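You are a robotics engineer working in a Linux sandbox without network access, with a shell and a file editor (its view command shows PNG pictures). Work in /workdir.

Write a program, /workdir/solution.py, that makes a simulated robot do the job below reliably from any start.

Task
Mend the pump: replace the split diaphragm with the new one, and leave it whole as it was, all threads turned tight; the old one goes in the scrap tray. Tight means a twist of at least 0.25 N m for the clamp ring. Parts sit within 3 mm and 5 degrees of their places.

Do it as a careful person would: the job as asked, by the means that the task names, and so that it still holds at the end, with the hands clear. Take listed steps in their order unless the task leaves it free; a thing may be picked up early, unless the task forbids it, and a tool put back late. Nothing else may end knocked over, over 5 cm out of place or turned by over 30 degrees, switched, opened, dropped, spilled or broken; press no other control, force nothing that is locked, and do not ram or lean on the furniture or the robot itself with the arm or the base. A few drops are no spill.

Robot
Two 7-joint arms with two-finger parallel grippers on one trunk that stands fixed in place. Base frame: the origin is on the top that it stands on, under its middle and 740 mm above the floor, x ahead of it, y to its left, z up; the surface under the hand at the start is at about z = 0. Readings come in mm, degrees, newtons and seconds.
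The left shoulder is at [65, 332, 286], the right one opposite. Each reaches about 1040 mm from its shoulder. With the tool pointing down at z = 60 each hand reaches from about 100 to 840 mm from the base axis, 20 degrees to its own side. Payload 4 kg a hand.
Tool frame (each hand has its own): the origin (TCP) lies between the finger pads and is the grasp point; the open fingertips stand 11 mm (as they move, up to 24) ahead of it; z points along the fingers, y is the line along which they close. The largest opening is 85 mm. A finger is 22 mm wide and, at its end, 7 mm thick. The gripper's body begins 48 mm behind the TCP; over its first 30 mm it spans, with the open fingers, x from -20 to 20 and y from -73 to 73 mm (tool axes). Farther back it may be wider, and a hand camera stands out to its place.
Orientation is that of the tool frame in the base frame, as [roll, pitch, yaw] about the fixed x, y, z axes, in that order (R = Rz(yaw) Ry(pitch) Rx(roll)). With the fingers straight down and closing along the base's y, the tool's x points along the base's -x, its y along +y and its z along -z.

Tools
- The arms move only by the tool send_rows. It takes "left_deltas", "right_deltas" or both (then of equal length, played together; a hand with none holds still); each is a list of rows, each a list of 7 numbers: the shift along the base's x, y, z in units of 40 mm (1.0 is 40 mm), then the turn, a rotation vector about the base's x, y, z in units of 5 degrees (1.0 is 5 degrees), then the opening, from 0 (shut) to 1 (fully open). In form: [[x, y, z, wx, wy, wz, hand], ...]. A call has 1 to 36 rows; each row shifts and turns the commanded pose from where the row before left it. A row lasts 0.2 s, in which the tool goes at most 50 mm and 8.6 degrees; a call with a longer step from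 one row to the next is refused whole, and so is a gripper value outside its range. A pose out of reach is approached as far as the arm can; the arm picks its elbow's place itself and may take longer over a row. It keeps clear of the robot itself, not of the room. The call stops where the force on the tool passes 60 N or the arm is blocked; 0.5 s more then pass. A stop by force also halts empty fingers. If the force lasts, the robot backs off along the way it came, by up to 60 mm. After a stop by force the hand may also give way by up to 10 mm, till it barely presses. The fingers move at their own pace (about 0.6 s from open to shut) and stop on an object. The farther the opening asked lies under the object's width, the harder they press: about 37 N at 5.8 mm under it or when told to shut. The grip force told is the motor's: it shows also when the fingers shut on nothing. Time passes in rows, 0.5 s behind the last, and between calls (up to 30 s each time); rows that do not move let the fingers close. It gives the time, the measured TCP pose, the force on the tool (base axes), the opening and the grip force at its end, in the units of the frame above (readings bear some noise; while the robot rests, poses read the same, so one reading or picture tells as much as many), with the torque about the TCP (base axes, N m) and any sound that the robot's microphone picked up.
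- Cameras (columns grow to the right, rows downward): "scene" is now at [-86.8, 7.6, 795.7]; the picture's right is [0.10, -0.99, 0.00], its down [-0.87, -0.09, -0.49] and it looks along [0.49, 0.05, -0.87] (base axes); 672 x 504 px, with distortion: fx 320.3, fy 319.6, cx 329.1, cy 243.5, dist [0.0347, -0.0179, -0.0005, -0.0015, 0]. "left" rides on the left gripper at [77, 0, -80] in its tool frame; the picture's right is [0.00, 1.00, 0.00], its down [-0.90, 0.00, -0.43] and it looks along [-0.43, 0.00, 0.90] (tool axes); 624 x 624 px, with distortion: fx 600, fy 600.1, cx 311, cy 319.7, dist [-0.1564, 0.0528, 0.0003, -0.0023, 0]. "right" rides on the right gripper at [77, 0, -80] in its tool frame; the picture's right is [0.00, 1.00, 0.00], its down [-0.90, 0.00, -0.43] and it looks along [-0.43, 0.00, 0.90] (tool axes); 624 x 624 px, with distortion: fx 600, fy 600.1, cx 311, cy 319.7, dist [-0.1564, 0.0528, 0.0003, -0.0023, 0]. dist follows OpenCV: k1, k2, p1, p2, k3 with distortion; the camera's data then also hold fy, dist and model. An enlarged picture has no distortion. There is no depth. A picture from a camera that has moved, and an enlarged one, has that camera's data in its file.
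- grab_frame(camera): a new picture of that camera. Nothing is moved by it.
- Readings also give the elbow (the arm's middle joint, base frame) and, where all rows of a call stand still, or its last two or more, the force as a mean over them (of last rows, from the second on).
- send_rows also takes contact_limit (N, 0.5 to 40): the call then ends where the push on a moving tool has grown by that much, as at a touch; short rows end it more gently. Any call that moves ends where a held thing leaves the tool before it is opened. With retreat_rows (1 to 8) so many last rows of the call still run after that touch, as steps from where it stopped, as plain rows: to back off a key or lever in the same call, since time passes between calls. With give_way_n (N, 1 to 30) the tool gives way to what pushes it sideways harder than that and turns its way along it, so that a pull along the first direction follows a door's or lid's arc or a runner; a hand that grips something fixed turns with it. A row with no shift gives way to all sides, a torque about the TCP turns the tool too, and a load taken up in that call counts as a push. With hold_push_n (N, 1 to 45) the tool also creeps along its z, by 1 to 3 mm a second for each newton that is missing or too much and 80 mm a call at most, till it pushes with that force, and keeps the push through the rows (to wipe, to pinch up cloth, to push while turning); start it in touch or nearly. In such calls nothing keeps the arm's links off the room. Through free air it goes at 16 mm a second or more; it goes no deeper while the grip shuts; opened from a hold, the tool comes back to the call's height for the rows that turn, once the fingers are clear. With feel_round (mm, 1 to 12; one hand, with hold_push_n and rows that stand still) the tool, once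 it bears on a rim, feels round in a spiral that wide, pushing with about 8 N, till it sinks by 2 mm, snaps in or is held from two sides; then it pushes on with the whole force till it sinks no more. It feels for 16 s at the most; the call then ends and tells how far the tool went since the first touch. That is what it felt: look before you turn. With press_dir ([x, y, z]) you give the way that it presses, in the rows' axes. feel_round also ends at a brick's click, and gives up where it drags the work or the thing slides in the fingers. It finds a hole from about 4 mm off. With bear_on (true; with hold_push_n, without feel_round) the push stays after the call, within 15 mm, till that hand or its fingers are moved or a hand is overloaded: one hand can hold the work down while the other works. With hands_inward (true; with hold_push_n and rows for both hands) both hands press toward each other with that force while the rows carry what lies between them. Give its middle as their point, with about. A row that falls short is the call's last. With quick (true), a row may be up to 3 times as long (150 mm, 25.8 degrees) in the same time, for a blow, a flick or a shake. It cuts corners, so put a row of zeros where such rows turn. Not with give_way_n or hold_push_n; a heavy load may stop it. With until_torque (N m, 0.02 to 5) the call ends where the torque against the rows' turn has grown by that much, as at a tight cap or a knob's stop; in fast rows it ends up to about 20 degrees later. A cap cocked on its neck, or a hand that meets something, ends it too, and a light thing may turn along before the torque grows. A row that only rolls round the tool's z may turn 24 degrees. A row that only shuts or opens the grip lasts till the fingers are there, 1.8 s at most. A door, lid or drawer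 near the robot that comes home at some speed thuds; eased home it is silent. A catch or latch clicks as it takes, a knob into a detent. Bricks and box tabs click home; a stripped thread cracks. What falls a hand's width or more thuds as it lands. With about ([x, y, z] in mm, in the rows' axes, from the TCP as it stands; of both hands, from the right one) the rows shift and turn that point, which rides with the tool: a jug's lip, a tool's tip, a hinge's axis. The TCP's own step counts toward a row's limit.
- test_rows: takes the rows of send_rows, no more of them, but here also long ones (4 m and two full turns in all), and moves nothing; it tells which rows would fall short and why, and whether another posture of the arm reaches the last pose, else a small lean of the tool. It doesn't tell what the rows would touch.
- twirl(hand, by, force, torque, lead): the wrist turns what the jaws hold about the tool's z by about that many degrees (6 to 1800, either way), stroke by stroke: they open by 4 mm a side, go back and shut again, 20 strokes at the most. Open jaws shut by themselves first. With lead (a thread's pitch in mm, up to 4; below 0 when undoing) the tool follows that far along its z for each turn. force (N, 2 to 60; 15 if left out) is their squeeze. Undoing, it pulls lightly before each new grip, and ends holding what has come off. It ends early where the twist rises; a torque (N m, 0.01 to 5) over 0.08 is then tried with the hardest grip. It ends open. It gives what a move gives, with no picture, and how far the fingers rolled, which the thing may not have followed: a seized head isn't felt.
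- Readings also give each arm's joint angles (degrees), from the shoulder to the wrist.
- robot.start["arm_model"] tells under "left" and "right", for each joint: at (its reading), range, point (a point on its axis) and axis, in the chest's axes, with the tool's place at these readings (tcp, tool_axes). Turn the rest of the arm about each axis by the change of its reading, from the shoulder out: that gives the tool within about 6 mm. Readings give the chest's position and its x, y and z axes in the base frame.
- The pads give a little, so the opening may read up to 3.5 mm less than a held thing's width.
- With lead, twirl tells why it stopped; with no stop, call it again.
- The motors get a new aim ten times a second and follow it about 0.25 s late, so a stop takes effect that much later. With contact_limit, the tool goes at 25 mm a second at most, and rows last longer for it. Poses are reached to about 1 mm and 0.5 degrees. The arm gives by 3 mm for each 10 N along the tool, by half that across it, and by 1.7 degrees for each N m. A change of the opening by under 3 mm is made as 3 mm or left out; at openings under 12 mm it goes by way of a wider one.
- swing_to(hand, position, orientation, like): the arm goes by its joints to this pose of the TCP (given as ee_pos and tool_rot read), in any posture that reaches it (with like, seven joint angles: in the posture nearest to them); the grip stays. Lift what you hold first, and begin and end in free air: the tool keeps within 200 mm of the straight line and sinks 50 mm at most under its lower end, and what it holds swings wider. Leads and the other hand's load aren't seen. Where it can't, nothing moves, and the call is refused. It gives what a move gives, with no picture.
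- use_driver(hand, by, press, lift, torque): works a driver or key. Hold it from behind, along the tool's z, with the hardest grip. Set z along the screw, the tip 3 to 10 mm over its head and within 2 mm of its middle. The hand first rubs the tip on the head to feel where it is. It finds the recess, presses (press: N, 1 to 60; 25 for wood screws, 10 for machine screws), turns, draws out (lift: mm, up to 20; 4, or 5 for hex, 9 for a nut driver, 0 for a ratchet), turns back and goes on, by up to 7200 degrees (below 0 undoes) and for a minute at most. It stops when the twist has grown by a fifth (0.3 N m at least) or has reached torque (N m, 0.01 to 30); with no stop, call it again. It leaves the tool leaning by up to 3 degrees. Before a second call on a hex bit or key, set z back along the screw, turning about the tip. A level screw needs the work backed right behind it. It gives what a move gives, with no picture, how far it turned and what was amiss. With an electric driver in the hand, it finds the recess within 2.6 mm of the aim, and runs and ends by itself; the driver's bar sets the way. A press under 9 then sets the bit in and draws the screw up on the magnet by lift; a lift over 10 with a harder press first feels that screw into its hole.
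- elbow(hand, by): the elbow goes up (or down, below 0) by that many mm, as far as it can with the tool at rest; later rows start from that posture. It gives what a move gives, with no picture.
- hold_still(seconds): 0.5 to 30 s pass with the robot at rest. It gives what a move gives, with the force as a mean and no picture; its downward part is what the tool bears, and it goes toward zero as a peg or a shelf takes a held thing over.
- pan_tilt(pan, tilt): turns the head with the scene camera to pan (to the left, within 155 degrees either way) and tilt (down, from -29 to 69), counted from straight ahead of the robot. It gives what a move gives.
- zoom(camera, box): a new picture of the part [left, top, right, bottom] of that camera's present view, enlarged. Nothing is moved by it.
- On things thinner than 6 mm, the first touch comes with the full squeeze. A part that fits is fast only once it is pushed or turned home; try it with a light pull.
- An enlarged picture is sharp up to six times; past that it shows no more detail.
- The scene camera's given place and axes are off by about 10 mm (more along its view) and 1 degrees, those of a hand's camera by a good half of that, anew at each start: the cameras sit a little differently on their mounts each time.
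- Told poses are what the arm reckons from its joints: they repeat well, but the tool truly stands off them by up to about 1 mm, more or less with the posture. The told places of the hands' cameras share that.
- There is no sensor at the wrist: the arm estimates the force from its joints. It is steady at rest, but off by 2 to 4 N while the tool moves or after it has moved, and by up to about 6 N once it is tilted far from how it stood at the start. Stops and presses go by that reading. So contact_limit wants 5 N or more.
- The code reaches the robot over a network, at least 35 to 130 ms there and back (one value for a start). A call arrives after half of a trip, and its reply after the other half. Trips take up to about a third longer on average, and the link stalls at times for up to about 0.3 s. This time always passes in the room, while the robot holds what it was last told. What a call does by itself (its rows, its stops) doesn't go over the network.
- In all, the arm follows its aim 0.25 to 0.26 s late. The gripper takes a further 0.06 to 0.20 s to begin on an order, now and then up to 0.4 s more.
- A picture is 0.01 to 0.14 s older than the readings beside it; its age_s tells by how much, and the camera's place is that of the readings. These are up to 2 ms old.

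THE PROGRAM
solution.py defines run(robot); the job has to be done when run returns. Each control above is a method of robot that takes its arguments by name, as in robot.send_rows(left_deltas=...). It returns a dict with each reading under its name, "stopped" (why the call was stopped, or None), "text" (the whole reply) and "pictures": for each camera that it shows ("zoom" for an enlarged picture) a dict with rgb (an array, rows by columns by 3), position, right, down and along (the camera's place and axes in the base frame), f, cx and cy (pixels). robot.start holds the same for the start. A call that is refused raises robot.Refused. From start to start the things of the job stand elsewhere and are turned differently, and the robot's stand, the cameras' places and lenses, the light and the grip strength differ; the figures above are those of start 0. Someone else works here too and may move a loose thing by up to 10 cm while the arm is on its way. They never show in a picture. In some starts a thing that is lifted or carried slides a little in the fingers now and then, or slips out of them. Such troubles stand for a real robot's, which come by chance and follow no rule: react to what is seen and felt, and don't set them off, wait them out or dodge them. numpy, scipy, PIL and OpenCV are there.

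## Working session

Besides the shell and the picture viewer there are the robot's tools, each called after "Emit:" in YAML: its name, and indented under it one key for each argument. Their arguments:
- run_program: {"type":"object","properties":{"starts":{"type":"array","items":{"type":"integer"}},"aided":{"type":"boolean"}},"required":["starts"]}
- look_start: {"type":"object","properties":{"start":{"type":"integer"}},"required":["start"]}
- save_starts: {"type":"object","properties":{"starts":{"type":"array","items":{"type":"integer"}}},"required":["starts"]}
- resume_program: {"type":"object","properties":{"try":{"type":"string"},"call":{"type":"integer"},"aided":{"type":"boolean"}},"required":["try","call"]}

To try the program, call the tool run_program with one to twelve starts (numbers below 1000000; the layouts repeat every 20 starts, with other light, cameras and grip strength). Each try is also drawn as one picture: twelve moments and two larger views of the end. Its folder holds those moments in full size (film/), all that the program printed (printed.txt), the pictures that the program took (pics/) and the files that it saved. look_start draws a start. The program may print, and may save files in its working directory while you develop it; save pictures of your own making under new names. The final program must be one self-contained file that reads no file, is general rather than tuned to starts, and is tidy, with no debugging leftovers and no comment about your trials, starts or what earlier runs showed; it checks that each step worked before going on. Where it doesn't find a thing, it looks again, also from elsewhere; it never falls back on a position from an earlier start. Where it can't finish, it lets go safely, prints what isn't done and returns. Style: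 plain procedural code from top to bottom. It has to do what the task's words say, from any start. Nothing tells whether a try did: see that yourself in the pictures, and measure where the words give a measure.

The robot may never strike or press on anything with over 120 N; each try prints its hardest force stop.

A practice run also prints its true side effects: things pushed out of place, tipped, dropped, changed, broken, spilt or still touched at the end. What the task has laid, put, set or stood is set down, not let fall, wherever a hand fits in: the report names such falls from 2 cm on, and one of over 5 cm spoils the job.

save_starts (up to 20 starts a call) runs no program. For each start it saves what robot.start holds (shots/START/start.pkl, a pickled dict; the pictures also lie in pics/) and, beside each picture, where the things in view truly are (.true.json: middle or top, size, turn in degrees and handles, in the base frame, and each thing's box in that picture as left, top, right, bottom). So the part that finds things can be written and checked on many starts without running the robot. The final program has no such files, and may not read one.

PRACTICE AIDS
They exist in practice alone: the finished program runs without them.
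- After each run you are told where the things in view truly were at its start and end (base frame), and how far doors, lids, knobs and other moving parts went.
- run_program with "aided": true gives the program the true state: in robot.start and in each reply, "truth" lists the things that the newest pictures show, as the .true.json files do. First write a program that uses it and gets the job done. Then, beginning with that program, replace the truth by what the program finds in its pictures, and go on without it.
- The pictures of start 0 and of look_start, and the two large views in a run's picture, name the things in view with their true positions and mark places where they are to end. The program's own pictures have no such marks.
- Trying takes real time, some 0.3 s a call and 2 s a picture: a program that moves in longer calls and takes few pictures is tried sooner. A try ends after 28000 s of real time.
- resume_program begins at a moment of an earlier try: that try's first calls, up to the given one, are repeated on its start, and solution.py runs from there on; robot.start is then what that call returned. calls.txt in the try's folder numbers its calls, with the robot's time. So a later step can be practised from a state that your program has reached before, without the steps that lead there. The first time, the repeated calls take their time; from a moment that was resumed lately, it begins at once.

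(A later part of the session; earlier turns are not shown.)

```bash
cd /workdir; cat src/d_move.py src/e_survey.py
```

```text
# ---------------------------------------------------------------- the arm's reach and the room

def tool_turn(pose):
    pose = np.asarray(pose)
    return Rotation.from_euler('ZYX', np.stack([pose[..., 3], pose[..., 4], np.full(pose.shape[:-1], 180)], -1), degrees=True)


def drawn_back(pose, by):
    """The pose moved back along the fingers."""
    return np.r_[pose[:3] - tool_turn(pose).apply([0, 0, by]), pose[3:]]


def raised(pose, by):
    return pose + [0, 0, by, 0, 0]


def bearing(place):
    """The direction of a place from the shoulder; the hand's twist is its heading less this."""
    return angle_of((np.asarray(place)[..., :2] - SHOULDERS[arm['side']][:2]).T)


def wrist_of(poses):
    """The wrist, counted from the shoulder."""
    return poses[..., :3] - tool_turn(poses).apply([0, 0, WRIST_LENGTH]) - SHOULDERS[arm['side']]


def joint_angles(pose):
    """The right arm's angles at the pose, with the elbow in the upright plane through shoulder and wrist."""
    wrist = wrist_of(pose)
    span = np.linalg.norm(wrist)
    elbow = np.arccos((span ** 2 - UPPER_ARM ** 2 - FOREARM ** 2) / (2 * UPPER_ARM * FOREARM))
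    shoulder = np.arccos(wrist[2] / span) - np.arcsin(FOREARM / span * np.sin(elbow))
    forearm = about_z(angle_of(wrist)) * Rotation.from_euler('y', shoulder + elbow)
    across, _, along = (forearm.inv() * tool_turn(pose)).as_matrix().T
    roll, bend = angle_of(along), np.degrees(np.arccos(along[2]))
    twist = angle_of(Rotation.from_euler('ZY', [roll, bend], degrees=True).inv().apply(-across) * [1, -1, 1])
    return np.array([angle_of(wrist), np.degrees(shoulder), 0, np.degrees(elbow), roll, bend, twist])


def reachable(pose):
    wrist, twist = wrist_of(pose), pose[3] - bearing(pose)
    if not (REACH[0] <= np.linalg.norm(wrist) <= REACH[1] and np.linalg.norm(wrist[:2]) > 205 and abs(twist) <= MOST_TWIST):
        return False
    roll, bend, last = joint_angles(pose)[4:]
    return abs(roll) < 100 and min(20, abs(pose[4])) < bend < 110 and abs(twist + wrap(last - twist)) < MOST_TWIST + 10


def posts(skip):
    """What stands on the bench, as upright cylinders [x, y, radius, top]."""
    found = [[*world['pump'], radius, top] for radius, top in ((55, 28), (40, 50), (28, 100))]
    if SELF not in skip:
        found += [[0, 0, 75, 900]] + [[*shoulder[:2], 65, 200] for shoulder in SHOULDERS.values()]
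        found += [[*place, 90, 900] for place in world.get('parked', [])]
    if 'yaw' in world:
        plate = about_z(world['yaw']).apply([(x, y, 0) for x in (-50, -25, 0, 25, 50) for y in (-35, 35)])
        found += [[*(world['pump'] + point[:2]), 19, 10] for point in plate]
    for name, part in parts.items():
        if name in skip or name == arm.get('held') or part.get('lost'):
            continue
        if name == TRAY:
            rim = [(x, y, 0) for x in np.linspace(-60, 60, 9) for y in np.linspace(-45, 45, 7) if abs(x) == 60 or abs(y) == 45]
            found += [[*point[:2], 8, PARTS[TRAY]['height']] for point in part['turn'].apply(rim) + part['foot']]
        else:
            points = points_of(name, part['foot'], part['turn'])
            middle = middle_of(name, part['foot'], part['turn'])
            found.append([*middle[:2], distance(points, middle).max(), points[:, 2].max()])
    return np.array(found)


def room_at(points, skip=()):
    """How far points are at least from everything but the bench's top."""
    things = posts(skip)
    room = np.maximum(distance(points[..., None, :], things) - things[:, 2], points[..., 2:] - things[:, 3]).min(-1)
    if world.get('leaflet') is not None:
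        offset = points[..., :2] - world['leaflet'][:2]
        across, back, up = offset @ unit(world['leaflet'][2]), offset @ unit(world['leaflet'][2] + 90), points[..., 2]
        before_face = up * np.sin(LEAFLET_LEAN) - back * np.cos(LEAFLET_LEAN)
        outside = np.max([abs(across) - LEAFLET_HALF_WIDTH, before_face, back - LEAFLET_DEPTH, up - LEAFLET_TOP], 0)
        normals, limits = world['wall']
        room = np.min([room, outside - 15, (limits - points[..., :2] @ normals).min(-1) - 20], 0)
    return room


def hand_room(poses, opening, skip=()):
    """The least room round the hand and its load, taken as balls, at each pose."""
    side = opening / 2
    balls = [(0, 0, -65, 30), (77, 0, -85, 24), (0, 0, -130, 55), (55, 0, -150, 45), (0, 0, -220, 55), (0, 0, -310, 60)]
    for sign in (-1, 1):
        balls += [(0, sign * (side + 3), 12, 13), (0, sign * (side + 12), -20, 18), (0, sign * (side / 2 + 28), -58, 26)]
    if arm.get('held'):
        balls.append((*middle_of(arm['held'], arm['load_foot'], arm['load_turn']), PARTS[arm['held']]['radius'] + 6))
    balls = np.array(balls, float)
    poses = np.atleast_2d(poses)
    points = poses[:, None, :3] + np.einsum('pij,bj->pbi', tool_turn(poses).as_matrix(), balls[:, :3])
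    return (room_at(points, skip) - balls[:, 3]).min(1)


# ---------------------------------------------------------------- moving

def reading(name):
    return np.array(arm['reply'][arm['side'] + '_' + name], float)


def measured_turn():
    return Rotation.from_euler('xyz', reading('tool_rot'), degrees=True)


def measured_pose(heading_near):
    along, closing = measured_turn().as_matrix().T[[2, 1]]
    heading = heading_near + wrap(angle_of(closing) + 90 - heading_near)
    return np.r_[reading('ee_pos'), heading, np.degrees(np.arctan2(-along[:2] @ unit(heading), -along[2]))]


def reset_aim(heading_near):
    arm.update(aim=measured_pose(heading_near), turn=measured_turn())


def take_arm(side, reply):
    """Make this the arm that the moves go to."""
    arm.update(side=side, reply=reply, held=None, mount=np.zeros(6), failed_grips=[])
    twist = reading('joint angles')[6] * (1 if side == 'right' else -1)
    arm['opening'] = min(85, float(reading('finger_gap')))
    reset_aim(bearing(reading('ee_pos')) + twist)


def rows_through(poses):
    """The rows that lead from the first pose, where the hand is, through the others."""
    turns = [arm['turn']] + list(tool_turn(poses[1:]))
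    rows = [[*(poses[k + 1, :3] - poses[k, :3]) / 40, *(turns[k + 1] * turns[k].inv()).as_rotvec(degrees=True) / 5,
             arm['opening'] / 85] for k in range(len(poses) - 1)]
    return {arm['side'] + '_deltas': np.array(rows).tolist()}


def follow(robot, corners, step=40, turn_step=8, **options):
    """Go through the poses in straight lines. Returns why the arm stopped early, or None."""
    path = [arm['aim']]
    if (arm['turn'].inv() * tool_turn(arm['aim'])).magnitude() > np.radians(0.4):
        path.append(arm['aim'])
    for corner in corners:
        change = corner - path[-1]
        count = max(1, np.linalg.norm(change[:3]) / step, np.linalg.norm(change[3:]) / turn_step)
        path += list(np.linspace(path[-1], corner, int(np.ceil(count)) + 1)[1:])
    for first in range(0, len(path) - 1, 36):
        stretch = np.round(path[first:first + 37], 1)  # the robot rounds each row's pose like this
        arm['reply'] = robot.send_rows(**rows_through(stretch), **options)
        stopped = arm['reply']['stopped']
        if not stopped and np.linalg.norm(reading('ee_pos') - stretch[-1, :3]) > 15:
            stopped = 'fell short'
        if stopped:
            passed = np.linspace(stretch[:-1], stretch[1:], 40).reshape(-1, 5)
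            arm['aim'] = min(passed, key=lambda pose: np.linalg.norm(pose[:3] - reading('ee_pos'))
                             + abs(wrap(pose[3] - angle_of(measured_turn().apply([0, 1, 0])) - 90)))
        else:
            arm['aim'] = stretch[-1]
        arm['turn'] = tool_turn(arm['aim'])
        if stopped:
            if np.linalg.norm(reading('ee_pos') - arm['aim'][:3]) > 4:
                reset_aim(arm['aim'][3])
            return stopped
    return None


def untwist_arm(robot):
    """Bring the elbow into the upright plane through shoulder and hand, far from the joints' ends."""
    pose = np.r_[arm['aim'][:2], max(arm['aim'][2], 330), arm['aim'][3], 0]
    twist = np.clip(pose[3] - bearing(pose), -135, 135)
    pose[3] = bearing(pose) + twist
    if abs(reading('joint angles')[2]) < 30 or np.linalg.norm(wrist_of(pose)) > REACH[1]:
        return
    follow(robot, [np.r_[pose[:3], arm['aim'][3], 0]])
    like = joint_angles(pose) * (1 if arm['side'] == 'right' else np.array([-1, 1, -1, 1, -1, 1, -1]))
    try:
        arm['reply'] = robot.swing_to(hand=arm['side'], position=pose[:3].tolist(), like=like.tolist(),
                                      orientation=tool_turn(pose).as_euler('xyz', degrees=True).tolist())
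    except robot.Refused:
        return
    reset_aim(pose[3])


def set_opening(robot, opening):
    arm['opening'] = float(np.clip(opening, 0, 85))
    follow(robot, [arm['aim']] * 2)


def level_route(start, goal, height):
    """Poses from over the start to over the goal that bend round the shoulder where they must."""
    route = np.linspace(start, goal, int(distance(start, goal) / 35 + np.linalg.norm(goal[3:] - start[3:]) / 7.5) + 2)
    route[:, 2] = height
    twists = np.linspace(start[3] - bearing(start), goal[3] - bearing(goal), len(route))
    wrists = wrist_of(route)
    out = np.linalg.norm(wrists[:, :2], axis=1)
    farthest = np.sqrt(np.maximum((REACH[1] + 10) ** 2 - wrists[:, 2] ** 2, 300 ** 2))
    allowed = np.clip(out, min(REACH[0], out[0], out[-1]), farthest)
    route[:, :2] += wrists[:, :2] * (allowed / out - 1)[:, None]
    route[:, 3] = bearing(route) + twists
    return route


def lowest_route(stops, least_height, skip):
    """Room and poses of the lowest level route by the stops that has room to spare, else of the roomiest."""
    best = (-np.inf, None)
    for height in max(stops[0][2], stops[-1][2], least_height) + np.arange(0, 300, 15):
        route = np.vstack([level_route(a, b, height) for a, b in zip(stops, stops[1:])])
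        room = hand_room(route, reading('finger_gap'), skip).min()
        if room > 10:
            return 10, route
        if room > best[0] + 1:
            best = (room, route)
    return best


def find_route(robot, goal, least_height=0):
    """A free route that the arm can follow: straight, else with the hand upright, else by way of the pump; or None.

    How near it may pass the robot's own body is left to the robot, if there is no wider way.
    """
    start = arm['aim']
    if arm['held'] and abs(goal[4] - start[4]) > 15:
        least_height = max(least_height, 80)
    twist = (start[3] - bearing(start) + goal[3] - bearing(goal)) / 2
    over_pump = np.r_[world['pump'], 0, bearing(world['pump']) + twist, 0]
    upright = [start * [1, 1, 1, 1, 0], goal * [1, 1, 1, 1, 0]]
    least_room = min(hand_room([raised(start, 300), raised(goal, 300)], 85, [SELF]).min(), 0) - 5
    for skip in ([], [SELF]):
        options = [lowest_route([start, *stops, goal], least_height, skip) for stops in ([], upright, [upright[0], over_pump, upright[1]])]
        for room, route in sorted(options, key=lambda option: -option[0]):
            poses = np.vstack([start, route[np.linspace(0, len(route) - 1, min(len(route), 35)).astype(int)], goal])
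            if room > least_room and 'fall short' not in robot.test_rows(**rows_through(poses))['text']:
                return route
        if min(room for room, _ in options) > least_room:
            break
    return None


def travel(robot, goal, least_height=0):
    """Go to the pose through free air, as low as is clear. Returns whether the hand got there, with its load."""
    route = find_route(robot, goal, least_height)
    if route is None:
        return False
    stopped = follow(robot, [route[0], *route, route[-1], goal], step=30 if arm['held'] else 40)
    askew = np.degrees((measured_turn().inv() * tool_turn(goal)).magnitude())
    if not stopped and (np.linalg.norm(reading('ee_pos') - goal[:3]) > 1.5 or askew > 0.8):
        reset_aim(goal[3])
        stopped = follow(robot, [goal])
    return (not arm['held'] or still_held()) and not stopped


def still_held():
    """Whether the fingers still stand at the load's width; if not, note where it was lost."""
    name = arm['held']
    if name and reading('finger_gap') < arm['gap'] - 4:
        foot, turn = load_pose()
        parts[name] = dict(foot=foot * [1, 1, 0], turn=about_z(spin_of(turn)), lost=True)
        arm['held'] = None
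    return arm['held'] is not None


def load_pose():
    """Foot and turn of what the hand holds."""
    return reading('ee_pos') + measured_turn().apply(arm['load_foot']), measured_turn() * arm['load_turn']


def note_load(foot, turn):
    arm.update(load_foot=measured_turn().inv().apply(foot - reading('ee_pos')), load_turn=measured_turn().inv() * turn)


def look(robot):
    """A view from the working hand's camera, with the pixels that its fingers cover."""
    view = mounted(make_view(robot.grab_frame(camera=arm['side'])['pictures'][arm['side']]), arm['mount'])
    gap = reading('finger_gap')
    tip = np.interp(gap, [20, 42, 58, 85], [24.5, 22.6, 19.8, 12])
    fingers = np.zeros(view['light'].shape, np.uint8)
    inner = gap / 2 - 0.5 if gap > 15 else 0  # a narrow slot between them is too dark to be of use
    for sign in (-1, 1):
        corners = [(x, sign * y, z) for x in (-12, 12)
                   for y, z in ((inner, tip), (gap / 2 + 9, tip), (inner, -25), (gap / 2 + 32, -25))]
        pixels = project(view, reading('ee_pos') + measured_turn().apply(corners))
        cv2.fillConvexPoly(fingers, cv2.convexHull(pixels.astype(np.int32)), 1)
    return dict(view, fingers=fingers > 0, masks={name: mask & (fingers == 0) for name, mask in view['masks'].items()})


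def look_around(robot, camera='scene'):
    return make_view(robot.grab_frame(camera=camera)['pictures'][camera])


# ---------------------------------------------------------------- getting ready

def map_bench(views):
    """Note the leaflet, the wall behind it, and where the bench is bare."""
    grid = np.stack(np.meshgrid(np.arange(-400, 1100, 10.0), np.arange(-1100, 1100, 10.0), [0.0], indexing='ij'), -1)[:, :, 0]
    bare = ndimage.binary_opening(np.any([sample(view, view['masks']['wood'], grid) for view in views], 0))
    bare = ndimage.binary_closing(bare)
    labels, _ = ndimage.label(bare)
    bare = labels == np.bincount(labels[bare]).argmax()
    world.update(bench=grid[bare], margins=10 * ndimage.distance_transform_edt(bare)[bare], leaflet=find_leaflet(views))
    if world['leaflet'] is not None:
        normals = unit(world['leaflet'][2] + 90 + np.arange(-25, 26, 5))
        reach = (world['bench'][:, :2] @ normals).max(0)
        world['wall'] = (normals, np.maximum(reach, world['leaflet'][:2] @ normals + LEAFLET_DEPTH))


def note_loose_things(views):
    """Note roughly where the tray and the new diaphragm are, from the first view that shows each."""
    for name in (TRAY, NEW):
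        for foot, spin in [found for view in views for found in part_candidates(view, name)][:1]:
            parts[name] = dict(foot=foot, turn=about_z(spin))


def work_places():
    return np.array([world['pump']] * 3 + [part['foot'][:2] for part in parts.values()])


def choose_side():
    """The arm that has the work nearest to the middle of its reach."""
    def strain(side):
        spans = distance(work_places(), SHOULDERS[side])
        return np.sum(np.maximum(abs(spans - 440) - 130, 0) ** 2) + abs(spans[0] - 440)
    return min(SHOULDERS, key=strain)


def park(robot):
    """Draw the arm in, to where it is far from the work and from the wall."""
    outward = 1 if arm['side'] == 'left' else -1
    twist = np.clip(arm['aim'][3] - bearing(arm['aim']), -135, 135)
    poses = np.array([[*(SHOULDERS[arm['side']][:2] + 270 * unit(outward * way)), 390, outward * way + twist, 0]
                      for way in range(-45, 46, 5)])
    apart = distance(poses[:, None], work_places()).min(1)
    room = np.array([hand_room(level_route(arm['aim'], pose, 390)[1:], 85).min() for pose in poses])
    scores = np.minimum(apart, 420) + 5 * np.minimum(room, 60) - 0.05 * distance(poses, arm['aim'])
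    for pose in poses[np.argsort(-scores)]:
        if travel(robot, pose):
            break
    world['parked'] = np.linspace(SHOULDERS[arm['side']][:2], arm['aim'][:2], 4)


def pump_features(view, place):
    """Pixels of the plate's bolts and of the head's two barb holes, for a pump about there; or None.

    Once the pump is known it may be open, and the bolts have to do.
    """
    green = view['masks']['green']
    bolts = np.reshape([pixels.mean(0) for pixels in blobs(ndimage.binary_fill_holes(green) & ~green, 25)
                        if len(pixels) < 900], (-1, 2))
    if len(bolts):
        bolts = bolts[abs(distance(on_level(view, bolts, BOLTS[0, 2]), place) - np.hypot(*BOLTS[0, :2])) < 20]
    if 'yaw' in world:
        return dict(view=view, bolts=bolts) if len(bolts) > 1 else None
    head = evidence(view, HEAD, np.r_[place, HEAD_TOP - 16])
    holes = head['mark_pixels'] if head else []
    if len(holes) != 2 or abs(distance(*on_level(view, holes, HEAD_TOP)) - 21) > 4:
        return None
    return dict(view=view, bolts=bolts, holes=holes)


def solve_mount(sights):
    """The camera's mount error and the pump's place and yaw that explain all sights together, and what is left over."""
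    def misfit(values, scale, rings):
        terms = [values[:6] * [0.03, 0.03, 0.03, 0.3, 0.3, 0.3]]
        place = np.r_[values[6:8], 0]
        bolts = about_z(values[8]).apply(BOLTS) + place
        for sight, ring in zip(sights, rings):
            view = mounted(sight['view'], values[:6])
            for bolt in on_level(view, sight['bolts'], BOLTS[0, 2]) if len(sight['bolts']) else []:
                terms.append(softened((bolt - bolts[distance(bolts, bolt).argmin()])[:2], scale))
            if 'holes' in sight:
                middle = on_level(view, sight['holes'], HEAD_TOP).mean(0)
                terms.append(softened((middle - place)[:2], scale) * (0.3 if ring else 1))
            if ring:
                gaps = outline_gaps(dict(ring, view=view), RING, place + [0, 0, RING_TIGHT_FOOT], about_z(0))
                terms.append(0.3 * softened(gaps, scale / 2))
        return np.concatenate(terms)

    if 'yaw' in world:
        values = np.r_[np.zeros(6), world['pump'], world['yaw']]
    else:
        holes = on_level(sights[-1]['view'], sights[-1]['holes'], HEAD_TOP)
        values = np.r_[np.zeros(6), holes.mean(0)[:2], angle_of(holes[1] - holes[0])]
    no_rings = [None] * len(sights)
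    for scale in (10, 2):
        values = least_squares(misfit, values, args=(scale, no_rings), ftol=1e-5).x
    foot = np.r_[values[6:8], RING_TIGHT_FOOT]
    rings = ['holes' in sight and evidence(mounted(sight['view'], values[:6]), RING, foot + [0, 0, 9]) for sight in sights]
    for ring in filter(None, rings):
        ring['outline'] = ring['outline'][outline_gaps(ring, RING, foot, about_z(0)) > -1.5]
    values = least_squares(misfit, values, args=(0.5, rings), ftol=1e-6).x
    return values, np.median(abs(misfit(values, 5, no_rings)[6:]))


def measure_pump(robot):
    """Look at the pump from all sides; this also calibrates the hand's camera. Returns the views."""
    way = -1 if arm['aim'][3] > bearing(arm['aim']) else 1
    sights, views = [], []
    for twist, ahead, aside, height in ((-135, -20, 0, 260), (-70, 0, 35, 215), (0, -35, -30, 250), (70, 15, -25, 205),
                                        (135, -25, 30, 240), (90, 0, 0, 175), (-90, 0, 0, 175)):
        heading = bearing(world['pump']) + way * twist
        place = world['pump'] + ahead * unit(heading) + aside * unit(heading + 90)
        if not travel(robot, np.r_[place, height, heading, 0], least_height=0 if views else 310):
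            continue
        views.append(look(robot))
        if not sights and 'yaw' not in world:
            near = [place for place in pump_candidates(views[-1:]) if distance(place, world['pump']) < 70]
            world['pump'] = near[0] if near else world['pump']
        sight = pump_features(views[-1], world['pump'])
        if sight:
            sights.append(sight)
        elif len(views) > 2 and not sights:
            return None
    if len(sights) < 4:
        return None
    values, error = solve_mount(sights)
    if error > 0.6:
        return None
    arm['mount'] = values[:6]
    world.update(pump=values[6:8], yaw=values[8])
    return [mounted(view, arm['mount']) for view in views]


def other_side(side):
    return 'left' if side == 'right' else 'right'


def swap_arms(robot):
    """Draw the working arm in and take the other one."""
    untwist_arm(robot)
    park(robot)
    take_arm(other_side(arm['side']), arm['reply'])
    untwist_arm(robot)


def get_ready(robot):
    """Find the pump and what is round it, choose the arm, and measure the pump closely."""
    views = [make_view(robot.start['pictures'][camera]) for camera in ('scene', 'left', 'right')]
    reply = robot.start
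    for pan in (None, 0, -45, 45):
        if pan is not None:
            reply = robot.pan_tilt(pan=pan, tilt=60)
            views += [look_around(robot, camera) for camera in ('scene', 'left', 'right')]
        places = pump_candidates(views)
        if not places:
            continue
        world['pump'] = places[0]
        world.pop('parked', None)
        map_bench(views)
        note_loose_things(views)
        take_arm(other_side(choose_side()), reply)
        swap_arms(robot)
        close_views = measure_pump(robot)
        if close_views:
            map_bench(views + close_views)
            note_loose_things(views + close_views)
            for name in (OLD, BLOCK, HEAD, RING):
                parts[name] = dict(foot=np.r_[world['pump'], PARTS[name]['seat']], turn=about_z(world['yaw']))
            parts[RING]['foot'][2] = RING_TIGHT_FOOT
            return
        views = []
    raise GiveUp('the pump was not found')
```

```bash
cd /workdir; sed -n 1,420p src/f_job.py
```

```text
# ---------------------------------------------------------------- finding a part

def spin_error(name):
    """How far the part is turned from the way it sat in the pump."""
    period = PARTS[name]['period']
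    return wrap(spin_of(parts[name]['turn']) - world['spins'][name], period) if period else 0


def seated(name):
    part = parts[name]
    return (distance(part['foot'], world['pump']) < 3 and abs(part['foot'][2] - PARTS[name]['seat']) < 2.5
            and tilt_of(part['turn']) < 4)


def tipped(name):
    return tilt_of(parts[name]['turn']) > 12


def times_failed(pose):
    """How often a grip has failed with the fingers about there."""
    return sum(np.linalg.norm(pose[:3] - failed[:3]) < 20 and abs(wrap(pose[3] - failed[3], 180)) < 10 for failed in arm['failed_grips'])


def easiest(robot, poses, opening, skip=(), cost=lambda pose: 0, back=60, least_room=0):
    """Of the poses that the arm gets to, also drawn back, the one with room and the least strain, or None."""
    poses = [pose for pose in poses if reachable(pose) and reachable(drawn_back(pose, back))]
    if not poses:
        return None
    swept = poses + [drawn_back(pose, 30) for pose in poses]
    room, room_from_things = (hand_room(swept, opening, [*skip, *own]).reshape(2, -1).min(0) for own in ([], [SELF]))
    strain = [abs(pose[4]) / 3 + abs(pose[3] - bearing(pose)) / 100 + cost(pose) + 30 * times_failed(pose) for pose in poses]
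    ranked = [poses[k] for k in np.argsort(strain + np.maximum(12 - room, 0)) if room_from_things[k] >= least_room]
    return next((pose for pose in ranked[:20] if find_route(robot, pose) is not None), None)


def finger_depth(lean):
    """How far the fingers reach under the TCP."""
    return 23 * np.cos(np.radians(lean)) + 11 * abs(np.sin(np.radians(lean)))


def grip_size(name):
    """The part's width between the pads and the opening to pass round it; a tipped part is taken by its rim."""
    shape = PARTS[name]
    return (2 * shape['radius'], 2 * shape['radius'] + 18) if tipped(name) else (shape['width'], shape['opening'])


def upright_grip(robot, name):
    """The best pose in which to take a standing part, or None."""
    part, shape = parts[name], PARTS[name]
    pinch = part['foot'] + [0, 0, shape['hold'] - 15]
    spin = spin_of(part['turn'])
    headings = bearing(pinch) + wrap(spin + np.arange(0, 360, 15) - bearing(pinch))
    poses = [drawn_back(np.r_[pinch + [0, 0, abs(lean) / 15], heading, lean], 15)
             for lean in (0, 10, -10, 20, -20, 30, -30, -40) for heading in headings]

    def cost(pose):
        if name == RING and on_pump(RING):
            return abs(pose[3] - bearing(pose) + STROKE) / 20
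        at_pump = wrap(pose[3] + world['spins'].get(name, spin) - spin - bearing(world['pump']))
        barbs_hidden = name == HEAD and abs(wrap(pose[3] - spin + 90, 180)) > 5
        return 1.5 * barbs_hidden + (abs(at_pump) / 100 + 5 * (abs(at_pump) > 135) if shape['period'] else 0)

    return easiest(robot, poses, shape['opening'], [name], cost, least_room=-25)


def askew(name, pose):
    """Whether the fingers would close on a tipped part other than across its axis."""
    axis = parts[name]['turn'].apply([0, 0, 1])
    return tipped(name) and abs(axis[:2] @ unit(pose[3] + 90)) > 0.2


def tipped_grip(robot, name):
    """The pose in which to take a tipped part so that leaning the hand rights it best, or None.

    A part that is hemmed in is pinched askew, just to bring it into the open.
    """
    part = parts[name]
    axis = part['turn'].apply([0, 0, 1])
    floor = max(0, points_of(name, part['foot'], part['turn'])[:, 2].min())
    poses = []
    for way in angle_of(axis) + np.arange(0, 360, 15):
        for lean in np.arange(LEANS[1], LEANS[0], -8):
            pose = np.r_[part['foot'], bearing(part['foot']) + wrap(way - bearing(part['foot'])), lean]
            pose[:3] += axis * (PARTS[name]['height'] / 2.5 if askew(name, pose) else PARTS[name]['rim'])
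            pose = drawn_back(pose, 13)
            pose[2] = max(pose[2], floor + 3 + finger_depth(lean))
            poses.append(pose)

    def cost(pose):
        if askew(name, pose):
            return 75
        lean = wrap(pose[4] - np.degrees(np.arctan2(axis[:2] @ unit(pose[3]), axis[2])))
        return max(abs(lean - np.clip(lean, *LEANS)), 15) / 2

    return easiest(robot, poses, grip_size(name)[1], [name], cost, least_room=-25)


def view_pose(robot, place, height, twist=None):
    """A pose that looks down on the place from that height, or from as near as the arm gets; or None."""
    shoulder = SHOULDERS[arm['side']][:2]
    span = np.clip(distance(place, shoulder), 235, np.sqrt(695 ** 2 - (height + WRIST_LENGTH - SHOULDERS['left'][2]) ** 2))
    spot = shoulder + span * unit(bearing(place))
    heading = arm['aim'][3] if twist is None else bearing(place) + twist
    poses = [np.r_[spot, height + higher, bearing(place) + way, 0] for higher in (0, 40, 80, 120) for way in range(-135, 136, 15)]

    def cost(pose):
        aside = (place[:2] - spot) @ unit(pose[3])
        return (pose[2] - height) / 10 + abs(pose[3] - heading) / (100 if twist is None else 10) + aside / 10

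    return easiest(robot, poses, arm['opening'], cost=cost, back=0)


def look_from(robot, pose):
    """The view from the pose; None if the hand can't get there or loses its load on the way."""
    return look(robot) if pose is not None and travel(robot, pose) else None


def believable(name, found):
    """Whether the fit of a standing part is good enough to go by."""
    if found is None:
        return False
    if PARTS[name]['marks']:
        in_place = found['foot'][2] > 50 and distance(found['foot'], world['pump']) < 2
        return found['marks'] > 0.7 and found['outline'] > (0.2 if in_place or name == BLOCK else 0.45)
    return found['outline'] > (0.5 if name == TRAY else 0.65 if found['foot'][2] > 50 or name == OLD else 0.85)


def look_closely(robot, name):
    """Go over where the part is thought to be and measure it. Returns whether it is there."""
    for _ in range(4):
        part = parts[name]
        pose = None if name == TRAY else upright_grip(robot, name)
        view = pose is not None and hand_room(drawn_back(pose, 55), 85)[0] > 0 and look_from(robot, drawn_back(pose, 55))
        view = view or look_from(robot, view_pose(robot, part['foot'], part['foot'][2] + 140))
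        if not view:
            return False
        if name == OLD and on_pump(OLD):
            stem = circle(3, DIAPHRAGM['seat'] + DIAPHRAGM['height'], *world['pump'])
            if sample(view, view['masks'][OLD] & (view['light'] > -0.6), stem).mean() > 0.8:
                return True
        found = fit_upright(name, view, part['foot'], spin_of(part['turn']))
        if believable(name, found):
            parts[name] = dict(found, view=view)
            if distance(found['foot'], part['foot']) < (25 if name == TRAY else 10):
                break
            continue
        feet = [foot for foot, _ in part_candidates(view, name) if not claimed(foot, name)]
        nearest = min(feet, key=lambda foot: distance(foot, part['foot']), default=None)
        if nearest is None or distance(nearest, part['foot']) < 20 or (found and on_pump(name)):
            return bool(found) and name != TRAY and look_from_all_sides(robot, name)
        parts[name] = dict(foot=nearest, turn=part['turn'])
    return 'view' in parts[name]


def look_from_all_sides(robot, name):
    """Measure a part that does not stand as expected. Returns whether it is there."""
    middle = middle_of(name, parts[name]['foot'], parts[name]['turn'])
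    twists = np.array([120, 0, -120]) * (1 if arm['aim'][3] > bearing(arm['aim']) else -1)
    views = [view for view in (look_from(robot, view_pose(robot, middle, middle[2] + 110, twist)) for twist in twists) if view]
    found = fit_any_way(name, views, middle)
    if not found or found['outline'] < 0.62 or claimed(found['foot'], name):
        return False
    parts[name] = dict(found, view=views[-1])
    return True


def claimed(foot, name):
    """Whether another part of much the same colour is known to be there."""
    other = parts.get({OLD: BLOCK, BLOCK: OLD}.get(name))
    return bool(other) and not other.get('lost') and np.linalg.norm(other['foot'] - foot) < 25


def guesses(robot, name):
    """Feet where the part may be: where it was, then what wider and wider looks turn up."""
    last = parts.get(name)
    if last and not last.get('lost'):
        yield last['foot']
    centre = last['foot'] if last else np.r_[world['pump'], 0]
    spots = np.unique(np.round(world['bench'][world['margins'] > 30] / 170), axis=0) * 170
    spots = spots[(distance(spots, SHOULDERS[arm['side']]) < 800) & (distance(spots, world['pump']) < 600)]
    pump_top = np.vstack([circle(radius, BORE_RIM + 4, *world['pump']) for radius in (8, 17, 25)])
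    tried = []

    def times_tried(foot):
        return sum(distance(foot, other) < 25 for other in tried)

    for count, spot in enumerate([centre] + sorted(spots, key=lambda spot: distance(spot, centre))):
        for _ in range(4):
            views = [look_from(robot, view_pose(robot, spot, 250)), look_around(robot) if count in (1, 4) else None]
            feet = [foot for view in views if view for foot, _ in part_candidates(view, name)]
            if name != TRAY and views[0] and sample(views[0], views[0]['masks'][name], pump_top).mean() > 0.15:
                feet.append(np.r_[world['pump'], PARTS[name]['seat']])
            feet = [foot for foot in feet if not claimed(foot, name) and times_tried(foot) < 2]
            if not feet:
                break
            tried.append(min(feet, key=lambda foot: (times_tried(foot), distance(foot, centre))))
            yield tried[-1]


def locate(robot, name):
    """Find the part and measure it from close by."""
    if not arm['held'] and arm['opening'] < 85:
        set_opening(robot, 85)
    spin = spin_of(parts[name]['turn']) if name in parts else 0
    for foot in guesses(robot, name):
        parts[name] = dict(foot=foot, turn=about_z(spin))
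        if look_closely(robot, name):
            return
        parts[name]['lost'] = True
    raise GiveUp(f'the {name} was not found')


# ---------------------------------------------------------------- taking, carrying and setting down

def close_on(robot, width, leeway=0):
    """Shut the fingers; returns whether they hold something of that width, give or take that share."""
    set_opening(robot, width * (1 - leeway) - 18)
    arm['gap'] = float(reading('finger_gap'))
    return abs(arm['gap'] - width) < 4.5 + width * leeway


def draw_back(robot, opening):
    set_opening(robot, opening)
    arm['held'] = None
    follow(robot, [drawn_back(arm['aim'], 55)], step=25)


def grasp(robot, name):
    """Close the fingers on the part that was just located. Returns whether they hold it."""
    pose = tipped_grip(robot, name) if tipped(name) else upright_grip(robot, name)
    if pose is None:
        raise GiveUp(f'the {name} is out of reach')
    width, arm['opening'] = grip_size(name)
    if np.linalg.norm(drawn_back(pose, 55) - arm['aim']) > 15 and not travel(robot, drawn_back(pose, 55)):
        arm['failed_grips'].append(pose)
        return False
    follow(robot, [drawn_back(pose, 45)] * 2)
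    leeway = 0.7 if askew(name, pose) else 0.18 if name in (OLD, NEW) else 0
    if follow(robot, [pose], step=5, contact_limit=10) or not close_on(robot, width, leeway):
        arm['failed_grips'].append(pose)
        draw_back(robot, grip_size(name)[1])
        return False
    arm['held'] = name
    note_load(parts[name]['foot'], parts[name]['turn'])
    arm['load_foot'][1] = 0
    return True


def lift(robot):
    """Raise the load gently until it is clear of what it stood on or in. Returns whether it is held."""
    name = arm['held']
    by = PARTS[name]['entry'] + 8 - load_pose()[0][2] if on_pump(name) else 20
    stuck = follow(robot, [raised(arm['aim'], max(by, 10))], step=5, contact_limit=20)
    if still_held() and stuck:
        lower(robot, by)
        draw_back(robot, arm['gap'] + 16)
    return arm['held'] is not None


def pick_up(robot, name):
    if not grasp(robot, name):
        return False
    if name == RING and on_pump(RING):
        unscrew(robot)
    return still_held() and lift(robot)


def lower(robot, by):
    """Go down slowly, by that much at most. Returns whether the load touched something."""
    return bool(follow(robot, [raised(arm['aim'], -by)], step=2, contact_limit=6)) and still_held()


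def upright_lean():
    """The hand's lean at which its load stands upright."""
    axis = arm['load_turn'].apply([0, 0, 1])
    return np.degrees(np.arctan2(-axis[0], -axis[2]))


def resting_pose(place, level, heading, lean):
    """The hand's pose that has the load's middle over the place and its lowest point at the level."""
    name, turn = arm['held'], tool_turn([0, 0, 0, heading, lean])
    depth = -turn.apply(points_of(name, arm['load_foot'], arm['load_turn']))[:, 2].min()
    middle = turn.apply(middle_of(name, arm['load_foot'], arm['load_turn']))
    return np.r_[place[:2] - middle[:2], level + depth, heading, lean]


def check_load(robot):
    """Measure how the load sits in the fingers. Returns whether that is known well."""
    name = arm['held']
    foot, turn = load_pose()
    seen = evidence(look(robot), name, middle_of(name, foot, turn))
    if not seen:
        return False
    if PARTS[name] is DIAPHRAGM:
        closing = measured_turn().apply([0, 1, 0])
        seen['squash'] = np.eye(3) - np.outer(closing, closing) * (1 - min(1, arm['gap'] / DIAPHRAGM['width']))
    as_taken, slid = (fit_part(name, [seen], foot, turn, firmness) for firmness in (3, 0.1))
    found = slid if goodness(slid) > goodness(as_taken) + 0.2 else as_taken
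    note_load(found['foot'], found['turn'])
    return found['outline'] > 0.6 or found['marks'] > 0.55


def set_down(robot, pose, level):
    """Set the load down at the pose, by touch. Returns whether it was set down there."""
    name = arm['held']
    lowest = level + finger_depth(pose[4]) - 3
    pose = np.r_[pose[:2], max(pose[2], lowest), pose[3:]]
    if not travel(robot, raised(pose, 20)):
        return False
    if not lower(robot, pose[2] - lowest + 28) or arm['aim'][2] > pose[2] + 12:
        follow(robot, [raised(pose, 40)])
        still_held()
        return False
    foot, turn = load_pose()
    parts[name] = dict(foot=np.r_[middle_of(name, foot, turn)[:2], level], turn=about_z(spin_of(turn)))
    draw_back(robot, arm['gap'] + 20)
    return True


def free_spots():
    """Bare places on the bench, best first: near the pump, with room round them, easy to reach."""
    spots = world['bench']
    spans = distance(spots, SHOULDERS[arm['side']])
    cramped = (2 * np.maximum(80 - room_at(spots), 0) + np.maximum(150 - room_at(spots + [0, 0, 300]), 0)
               + np.maximum(70 - world['margins'], 0) + np.maximum(abs(spans - 460) - 160, 0))
    chosen = []
    for spot in spots[np.argsort(distance(spots, world['pump']) + 4 * cramped)[:1200]]:
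        if all(distance(spot, other) > 60 for other in chosen):
            chosen.append(spot)
    return chosen[:14]


def set_aside(robot):
    """Stand the load on a free place of the bench, as upright as the hand can lean.

    A tipped part is best laid across the arm's direction, where it can be taken from either end again.
    """
    name = arm['held']
    twist = arm['aim'][3] - bearing(arm['aim'])
    lean = np.clip(upright_lean(), *LEANS)
    plans = [(lean * share, range(-135, 136, 15)) for share in (1, 0.7, 0.4, 0)]
    if tipped(name):
        plans.insert(0, (lean, (-105, -90, -75, -60, 60, 75, 90, 105)))
    for lean, ways in plans:
        for spot in free_spots():
            poses = [resting_pose(spot, 0, bearing(spot) + way, lean) for way in ways]
            pose = easiest(robot, poses, arm['gap'] + 20, cost=lambda pose: abs(pose[3] - bearing(pose) - twist) / 80)
            if pose is not None and (set_down(robot, pose, 0) or not arm['held']):
                return
    raise GiveUp(f'there is no free place for the {name}')


def lay_in_tray(robot):
    """Lay the load on the tray's floor. Returns whether it was laid there."""
    locate(robot, TRAY)
    if not arm['held']:
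        return False
    tray = parts[TRAY]
    places = [tray['foot'] + tray['turn'].apply([x, y, 0]) for x in (0, -25, 25) for y in (0, -12, 12)]
    poses = [resting_pose(place, TRAY_FLOOR, bearing(place) + way, upright_lean() + lean)
             for place in places for way in range(-135, 136, 45) for lean in (0, 8, -8, 16, -16, 24, -24, -32, -40)]
    pose = easiest(robot, poses, DIAPHRAGM['opening'], [TRAY],
                   lambda pose: distance(pose, tray['foot']) / 20 + abs(pose[3] - arm['aim'][3]) / 80)
    if pose is None:
        raise GiveUp(f'the {TRAY} is out of reach')
    return set_down(robot, pose, TRAY_FLOOR)


def lower_into_pump(robot):
    """Let the load down into its seat, feeling for it nearby if it catches. Returns whether it let go."""
    name = arm['held']
    shape = PARTS[name]

    def over(height, offset=(0, 0)):
        heading = bearing(world['pump'])
        if shape['period']:
            spin = spin_of(tool_turn([0, 0, 0, 0, upright_lean()]) * arm['load_turn'])
            headings = heading + wrap(world['spins'][name] + np.arange(0, 360, shape['period']) - spin - heading)
            heading = next(way for way in headings if abs(way - heading) <= MOST_TWIST)
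        return resting_pose(world['pump'] + offset, height, heading, upright_lean())

    if tipped(name) or abs(upright_lean()) > 12 or not reachable(over(shape['seat'])):
        return False
    if not travel(robot, over(shape['entry'] + 14)):
        return not arm['held']
    if not check_load(robot) or abs(upright_lean()) > 12:
        return False
    height = shape['entry'] + 4
    for offset in [np.zeros(2)] + [radius * unit(way) for radius in (1, 2) for way in range(0, 360, 60)]:
        follow(robot, [over(max(height, load_pose()[0][2]), offset), over(height, offset)], step=8)
        touched = still_held() and lower(robot, height - shape['seat'] + 5)
        if not arm['held']:
            return True
        foot, turn = load_pose()
        if touched and foot[2] < shape['seat'] + 3:
            parts[name] = dict(foot=np.r_[world['pump'], shape['seat']], turn=about_z(spin_of(turn)))
            draw_back(robot, shape['opening'])
            return True
        height = foot[2] + 3
        follow(robot, [raised(arm['aim'], 3)])
    follow(robot, [over(shape['entry'] + 14)], step=5)
    return not still_held()


# ---------------------------------------------------------------- the clamp ring's thread

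def turn_ring(robot, by, turn_step=8, **options):
    """Turn the hand about the pump's axis, following the thread's lead."""
    return follow(robot, [arm['aim'] + [0, 0, by / 360 * THREAD_PITCH, by, 0]], turn_step=turn_step, **options)


def regrip_ring(robot, twist):
    """Open, turn the hand back to that twist, and take the ring again."""
    set_opening(robot, PARTS[RING]['opening'])
    follow(robot, [np.r_[world['pump'], arm['aim'][2], bearing(world['pump']) + twist, 0]])
    if not close_on(robot, PARTS[RING]['width']):
        raise GiveUp(f'the {RING} was not between the fingers')


def unscrew(robot):
```

```bash
cd /workdir; sed -n 421,900p src/f_job.py
```

```text
    """Turn the held ring, stroke by stroke, until a light pull lifts it."""
    for _ in range(14):
        low = arm['aim']
        if not follow(robot, [raised(low, 6)], step=1.5, contact_limit=8) or not still_held():
            return
        follow(robot, [low])
        if low[3] > bearing(world['pump']):
            regrip_ring(robot, -STROKE)
        turn_ring(robot, bearing(world['pump']) + STROKE - arm['aim'][3])
    raise GiveUp(f'the {RING} does not come off')


def feel_tight(robot, bias):
    """Turn on by small steps, reading the twist at rest. Returns whether the ring came tight.

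    A weak grip slips over the ring's facets before the twist gets high; then its peaks count.
    """
    twists = []
    while len(twists) < 24:
        turn_ring(robot, -2)
        twists.append(reading('moment')[2] - bias)
        if len(twists) > 2 and min(twists[-2:]) > 2.8 * TIGHT_TORQUE:
            return True
        if len(twists) > 3 and max(twists) < TIGHT_TORQUE:
            return False
    return np.convolve(twists, np.ones(3) / 3, 'valid').max() > 1.5 * TIGHT_TORQUE


def screw_on(robot):
    """Run the ring down its thread and tighten it. Returns whether it came tight at the thread's end."""
    hold = PARTS[RING]['hold']
    arm['opening'] = PARTS[RING]['opening']
    start = np.r_[world['pump'], parts[RING]['foot'][2] + hold, bearing(world['pump']) + STROKE, 0]
    if not travel(robot, np.r_[start[:2], 180, start[3:]]) or follow(robot, [start], step=5, contact_limit=10):
        raise GiveUp(f'the fingers did not get round the {RING}')
    regrip_ring(robot, STROKE)
    end = bearing(world['pump']) - STROKE
    idle_twists = [0]
    for _ in range(30):
        if arm['aim'][3] < end + 2:
            regrip_ring(robot, STROKE)
        to_go = (arm['aim'][2] - hold - RING_TIGHT_FOOT) / THREAD_PITCH * 360
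        if to_go > 200:
            stopped = turn_ring(robot, -min(arm['aim'][3] - end, to_go - 190), until_torque=0.4)
        else:
            stopped = turn_ring(robot, end - arm['aim'][3], turn_step=3, until_torque=0.3)
        if not stopped and reading('moment')[2] < TIGHT_TORQUE:
            idle_twists.append(reading('moment')[2])
            continue
        if arm['aim'][3] < end + 50:
            regrip_ring(robot, STROKE)
        tight = feel_tight(robot, np.median(idle_twists))
        if tight or to_go < -720:
            break
    else:
        tight = False
    parts[RING]['foot'][2] = max(arm['aim'][2] - hold, RING_TIGHT_FOOT) if to_go > 400 else RING_TIGHT_FOOT
    draw_back(robot, 85)
    return tight and to_go < 400


def straighten_head(robot):
    """Turn the head back by its top, where it stands out of the loose ring, if it has been dragged round."""
    for _ in range(3):
        locate(robot, HEAD)
        error = spin_error(HEAD)
        if abs(error) < 2:
            return
        arm['opening'] = PARTS[HEAD]['opening']
        pose = np.r_[world['pump'], parts[RING]['foot'][2] + PARTS[RING]['height'] + 24, arm['aim'][3], 0]
        if not follow(robot, [pose], step=5, contact_limit=10) and close_on(robot, PARTS[HEAD]['width']):
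            follow(robot, [pose - [0, 0, 0, error, 0]], turn_step=3)
        draw_back(robot, 85)


# ---------------------------------------------------------------- the job

def take_off(robot, name):
    """Take the part off the pump and stand it on the bench."""
    for _ in range(TRIES):
        locate(robot, name)
        if PARTS[name]['period'] and name not in world['spins']:
            spin = spin_of(parts[name]['turn'])
            world['spins'][name] = spin - wrap(spin - world['yaw'], PARTS[name]['period'] / 2)
        if not on_pump(name):
            return
        if pick_up(robot, name):
            set_aside(robot)
    raise GiveUp(f'the {name} could not be taken off')


def in_tray(name):
    part = parts[name]
    around = circle(25, TRAY_FLOOR + 4, *middle_of(name, part['foot'], part['turn'])[:2])
    return not on_pump(name) and sample(part['view'], part['view']['masks'][TRAY], around).mean() > 0.7


def scrap(robot):
    """Take the split diaphragm out and lay it in the tray."""
    laid = False
    for attempt in range(TRIES):
        locate(robot, OLD)
        if in_tray(OLD) and (laid or attempt > TRIES / 2):
            return
        laid = pick_up(robot, OLD) and abs(upright_lean()) < 35 and lay_in_tray(robot)
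        if arm['held']:
            set_aside(robot)
    raise GiveUp(f'the {OLD} could not be laid in the tray')


def put_in(robot, name):
    """Seat the part in the pump, turned as the one that came out was."""
    for _ in range(TRIES):
        locate(robot, name)
        if seated(name) and abs(spin_error(name)) < 3.5:
            return
        if pick_up(robot, name) and not lower_into_pump(robot):
            set_aside(robot)
    raise GiveUp(f'the {name} could not be seated')


def tighten(robot):
    """Screw the ring down; if it or the head does not end as it should, set both on afresh."""
    for attempt in range(3):
        if attempt or not on_pump(RING):
            take_off(robot, RING)
            put_in(robot, HEAD)
            put_in(robot, RING)
        straighten_head(robot)
        tight = screw_on(robot)
        locate(robot, RING)
        locate(robot, HEAD)
        if tight and seated(HEAD) and abs(spin_error(HEAD)) < 4:
            return
    raise GiveUp(f'the {RING} did not come tight with the {HEAD} in its place')


def clear_off(robot):
    """Set down what is still held, open the fingers and raise the hand."""
    if arm['held'] and still_held() and not lower(robot, 3):
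        set_aside(robot)
    draw_back(robot, max(arm['opening'], float(reading('finger_gap')) + 10))
    follow(robot, [np.r_[arm['aim'][:2], max(arm['aim'][2], 240), arm['aim'][3:]]])


def with_either_arm(robot, step, *arguments):
    """Do the step; if it fails, measure the pump afresh and try again, with the other arm where that reaches."""
    for _ in range(2):
        try:
            return step(robot, *arguments)
        except GiveUp as trouble:
            print(f'Trying again: {trouble}.')
        clear_off(robot)
        set_opening(robot, 85)
        if distance(world['pump'], SHOULDERS[other_side(arm['side'])]) < 660:
            swap_arms(robot)
        if not measure_pump(robot):
            swap_arms(robot)
            if not measure_pump(robot):
                raise GiveUp('the pump could not be measured again')
    return step(robot, *arguments)


def run(robot):
    steps = [('find the pump', get_ready, ())]
    steps += [(f'take off the {name}', with_either_arm, (take_off, name)) for name in (RING, HEAD, BLOCK)]
    steps += [(f'lay the {OLD} in the {TRAY}', with_either_arm, (scrap,))]
    steps += [(f'put in the {name}', with_either_arm, (put_in, name)) for name in (NEW, BLOCK, HEAD, RING)]
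    steps += [(f'tighten the {RING}', with_either_arm, (tighten,))]
    for store in (arm, world, parts):
        store.clear()
    world['spins'] = {}
    for number, (_, step, arguments) in enumerate(steps):
        try:
            step(robot, *arguments)
        except (GiveUp, robot.Refused) as trouble:
            print(f'Stopped: {trouble}. Not done:', '; '.join(entry[0] for entry in steps[number:]) + '.')
            break
    else:
        print('The pump is mended.')
    if arm:
        try:
            clear_off(robot)
        except (GiveUp, robot.Refused) as trouble:
            print(f'The hand is not clear: {trouble}.')
```

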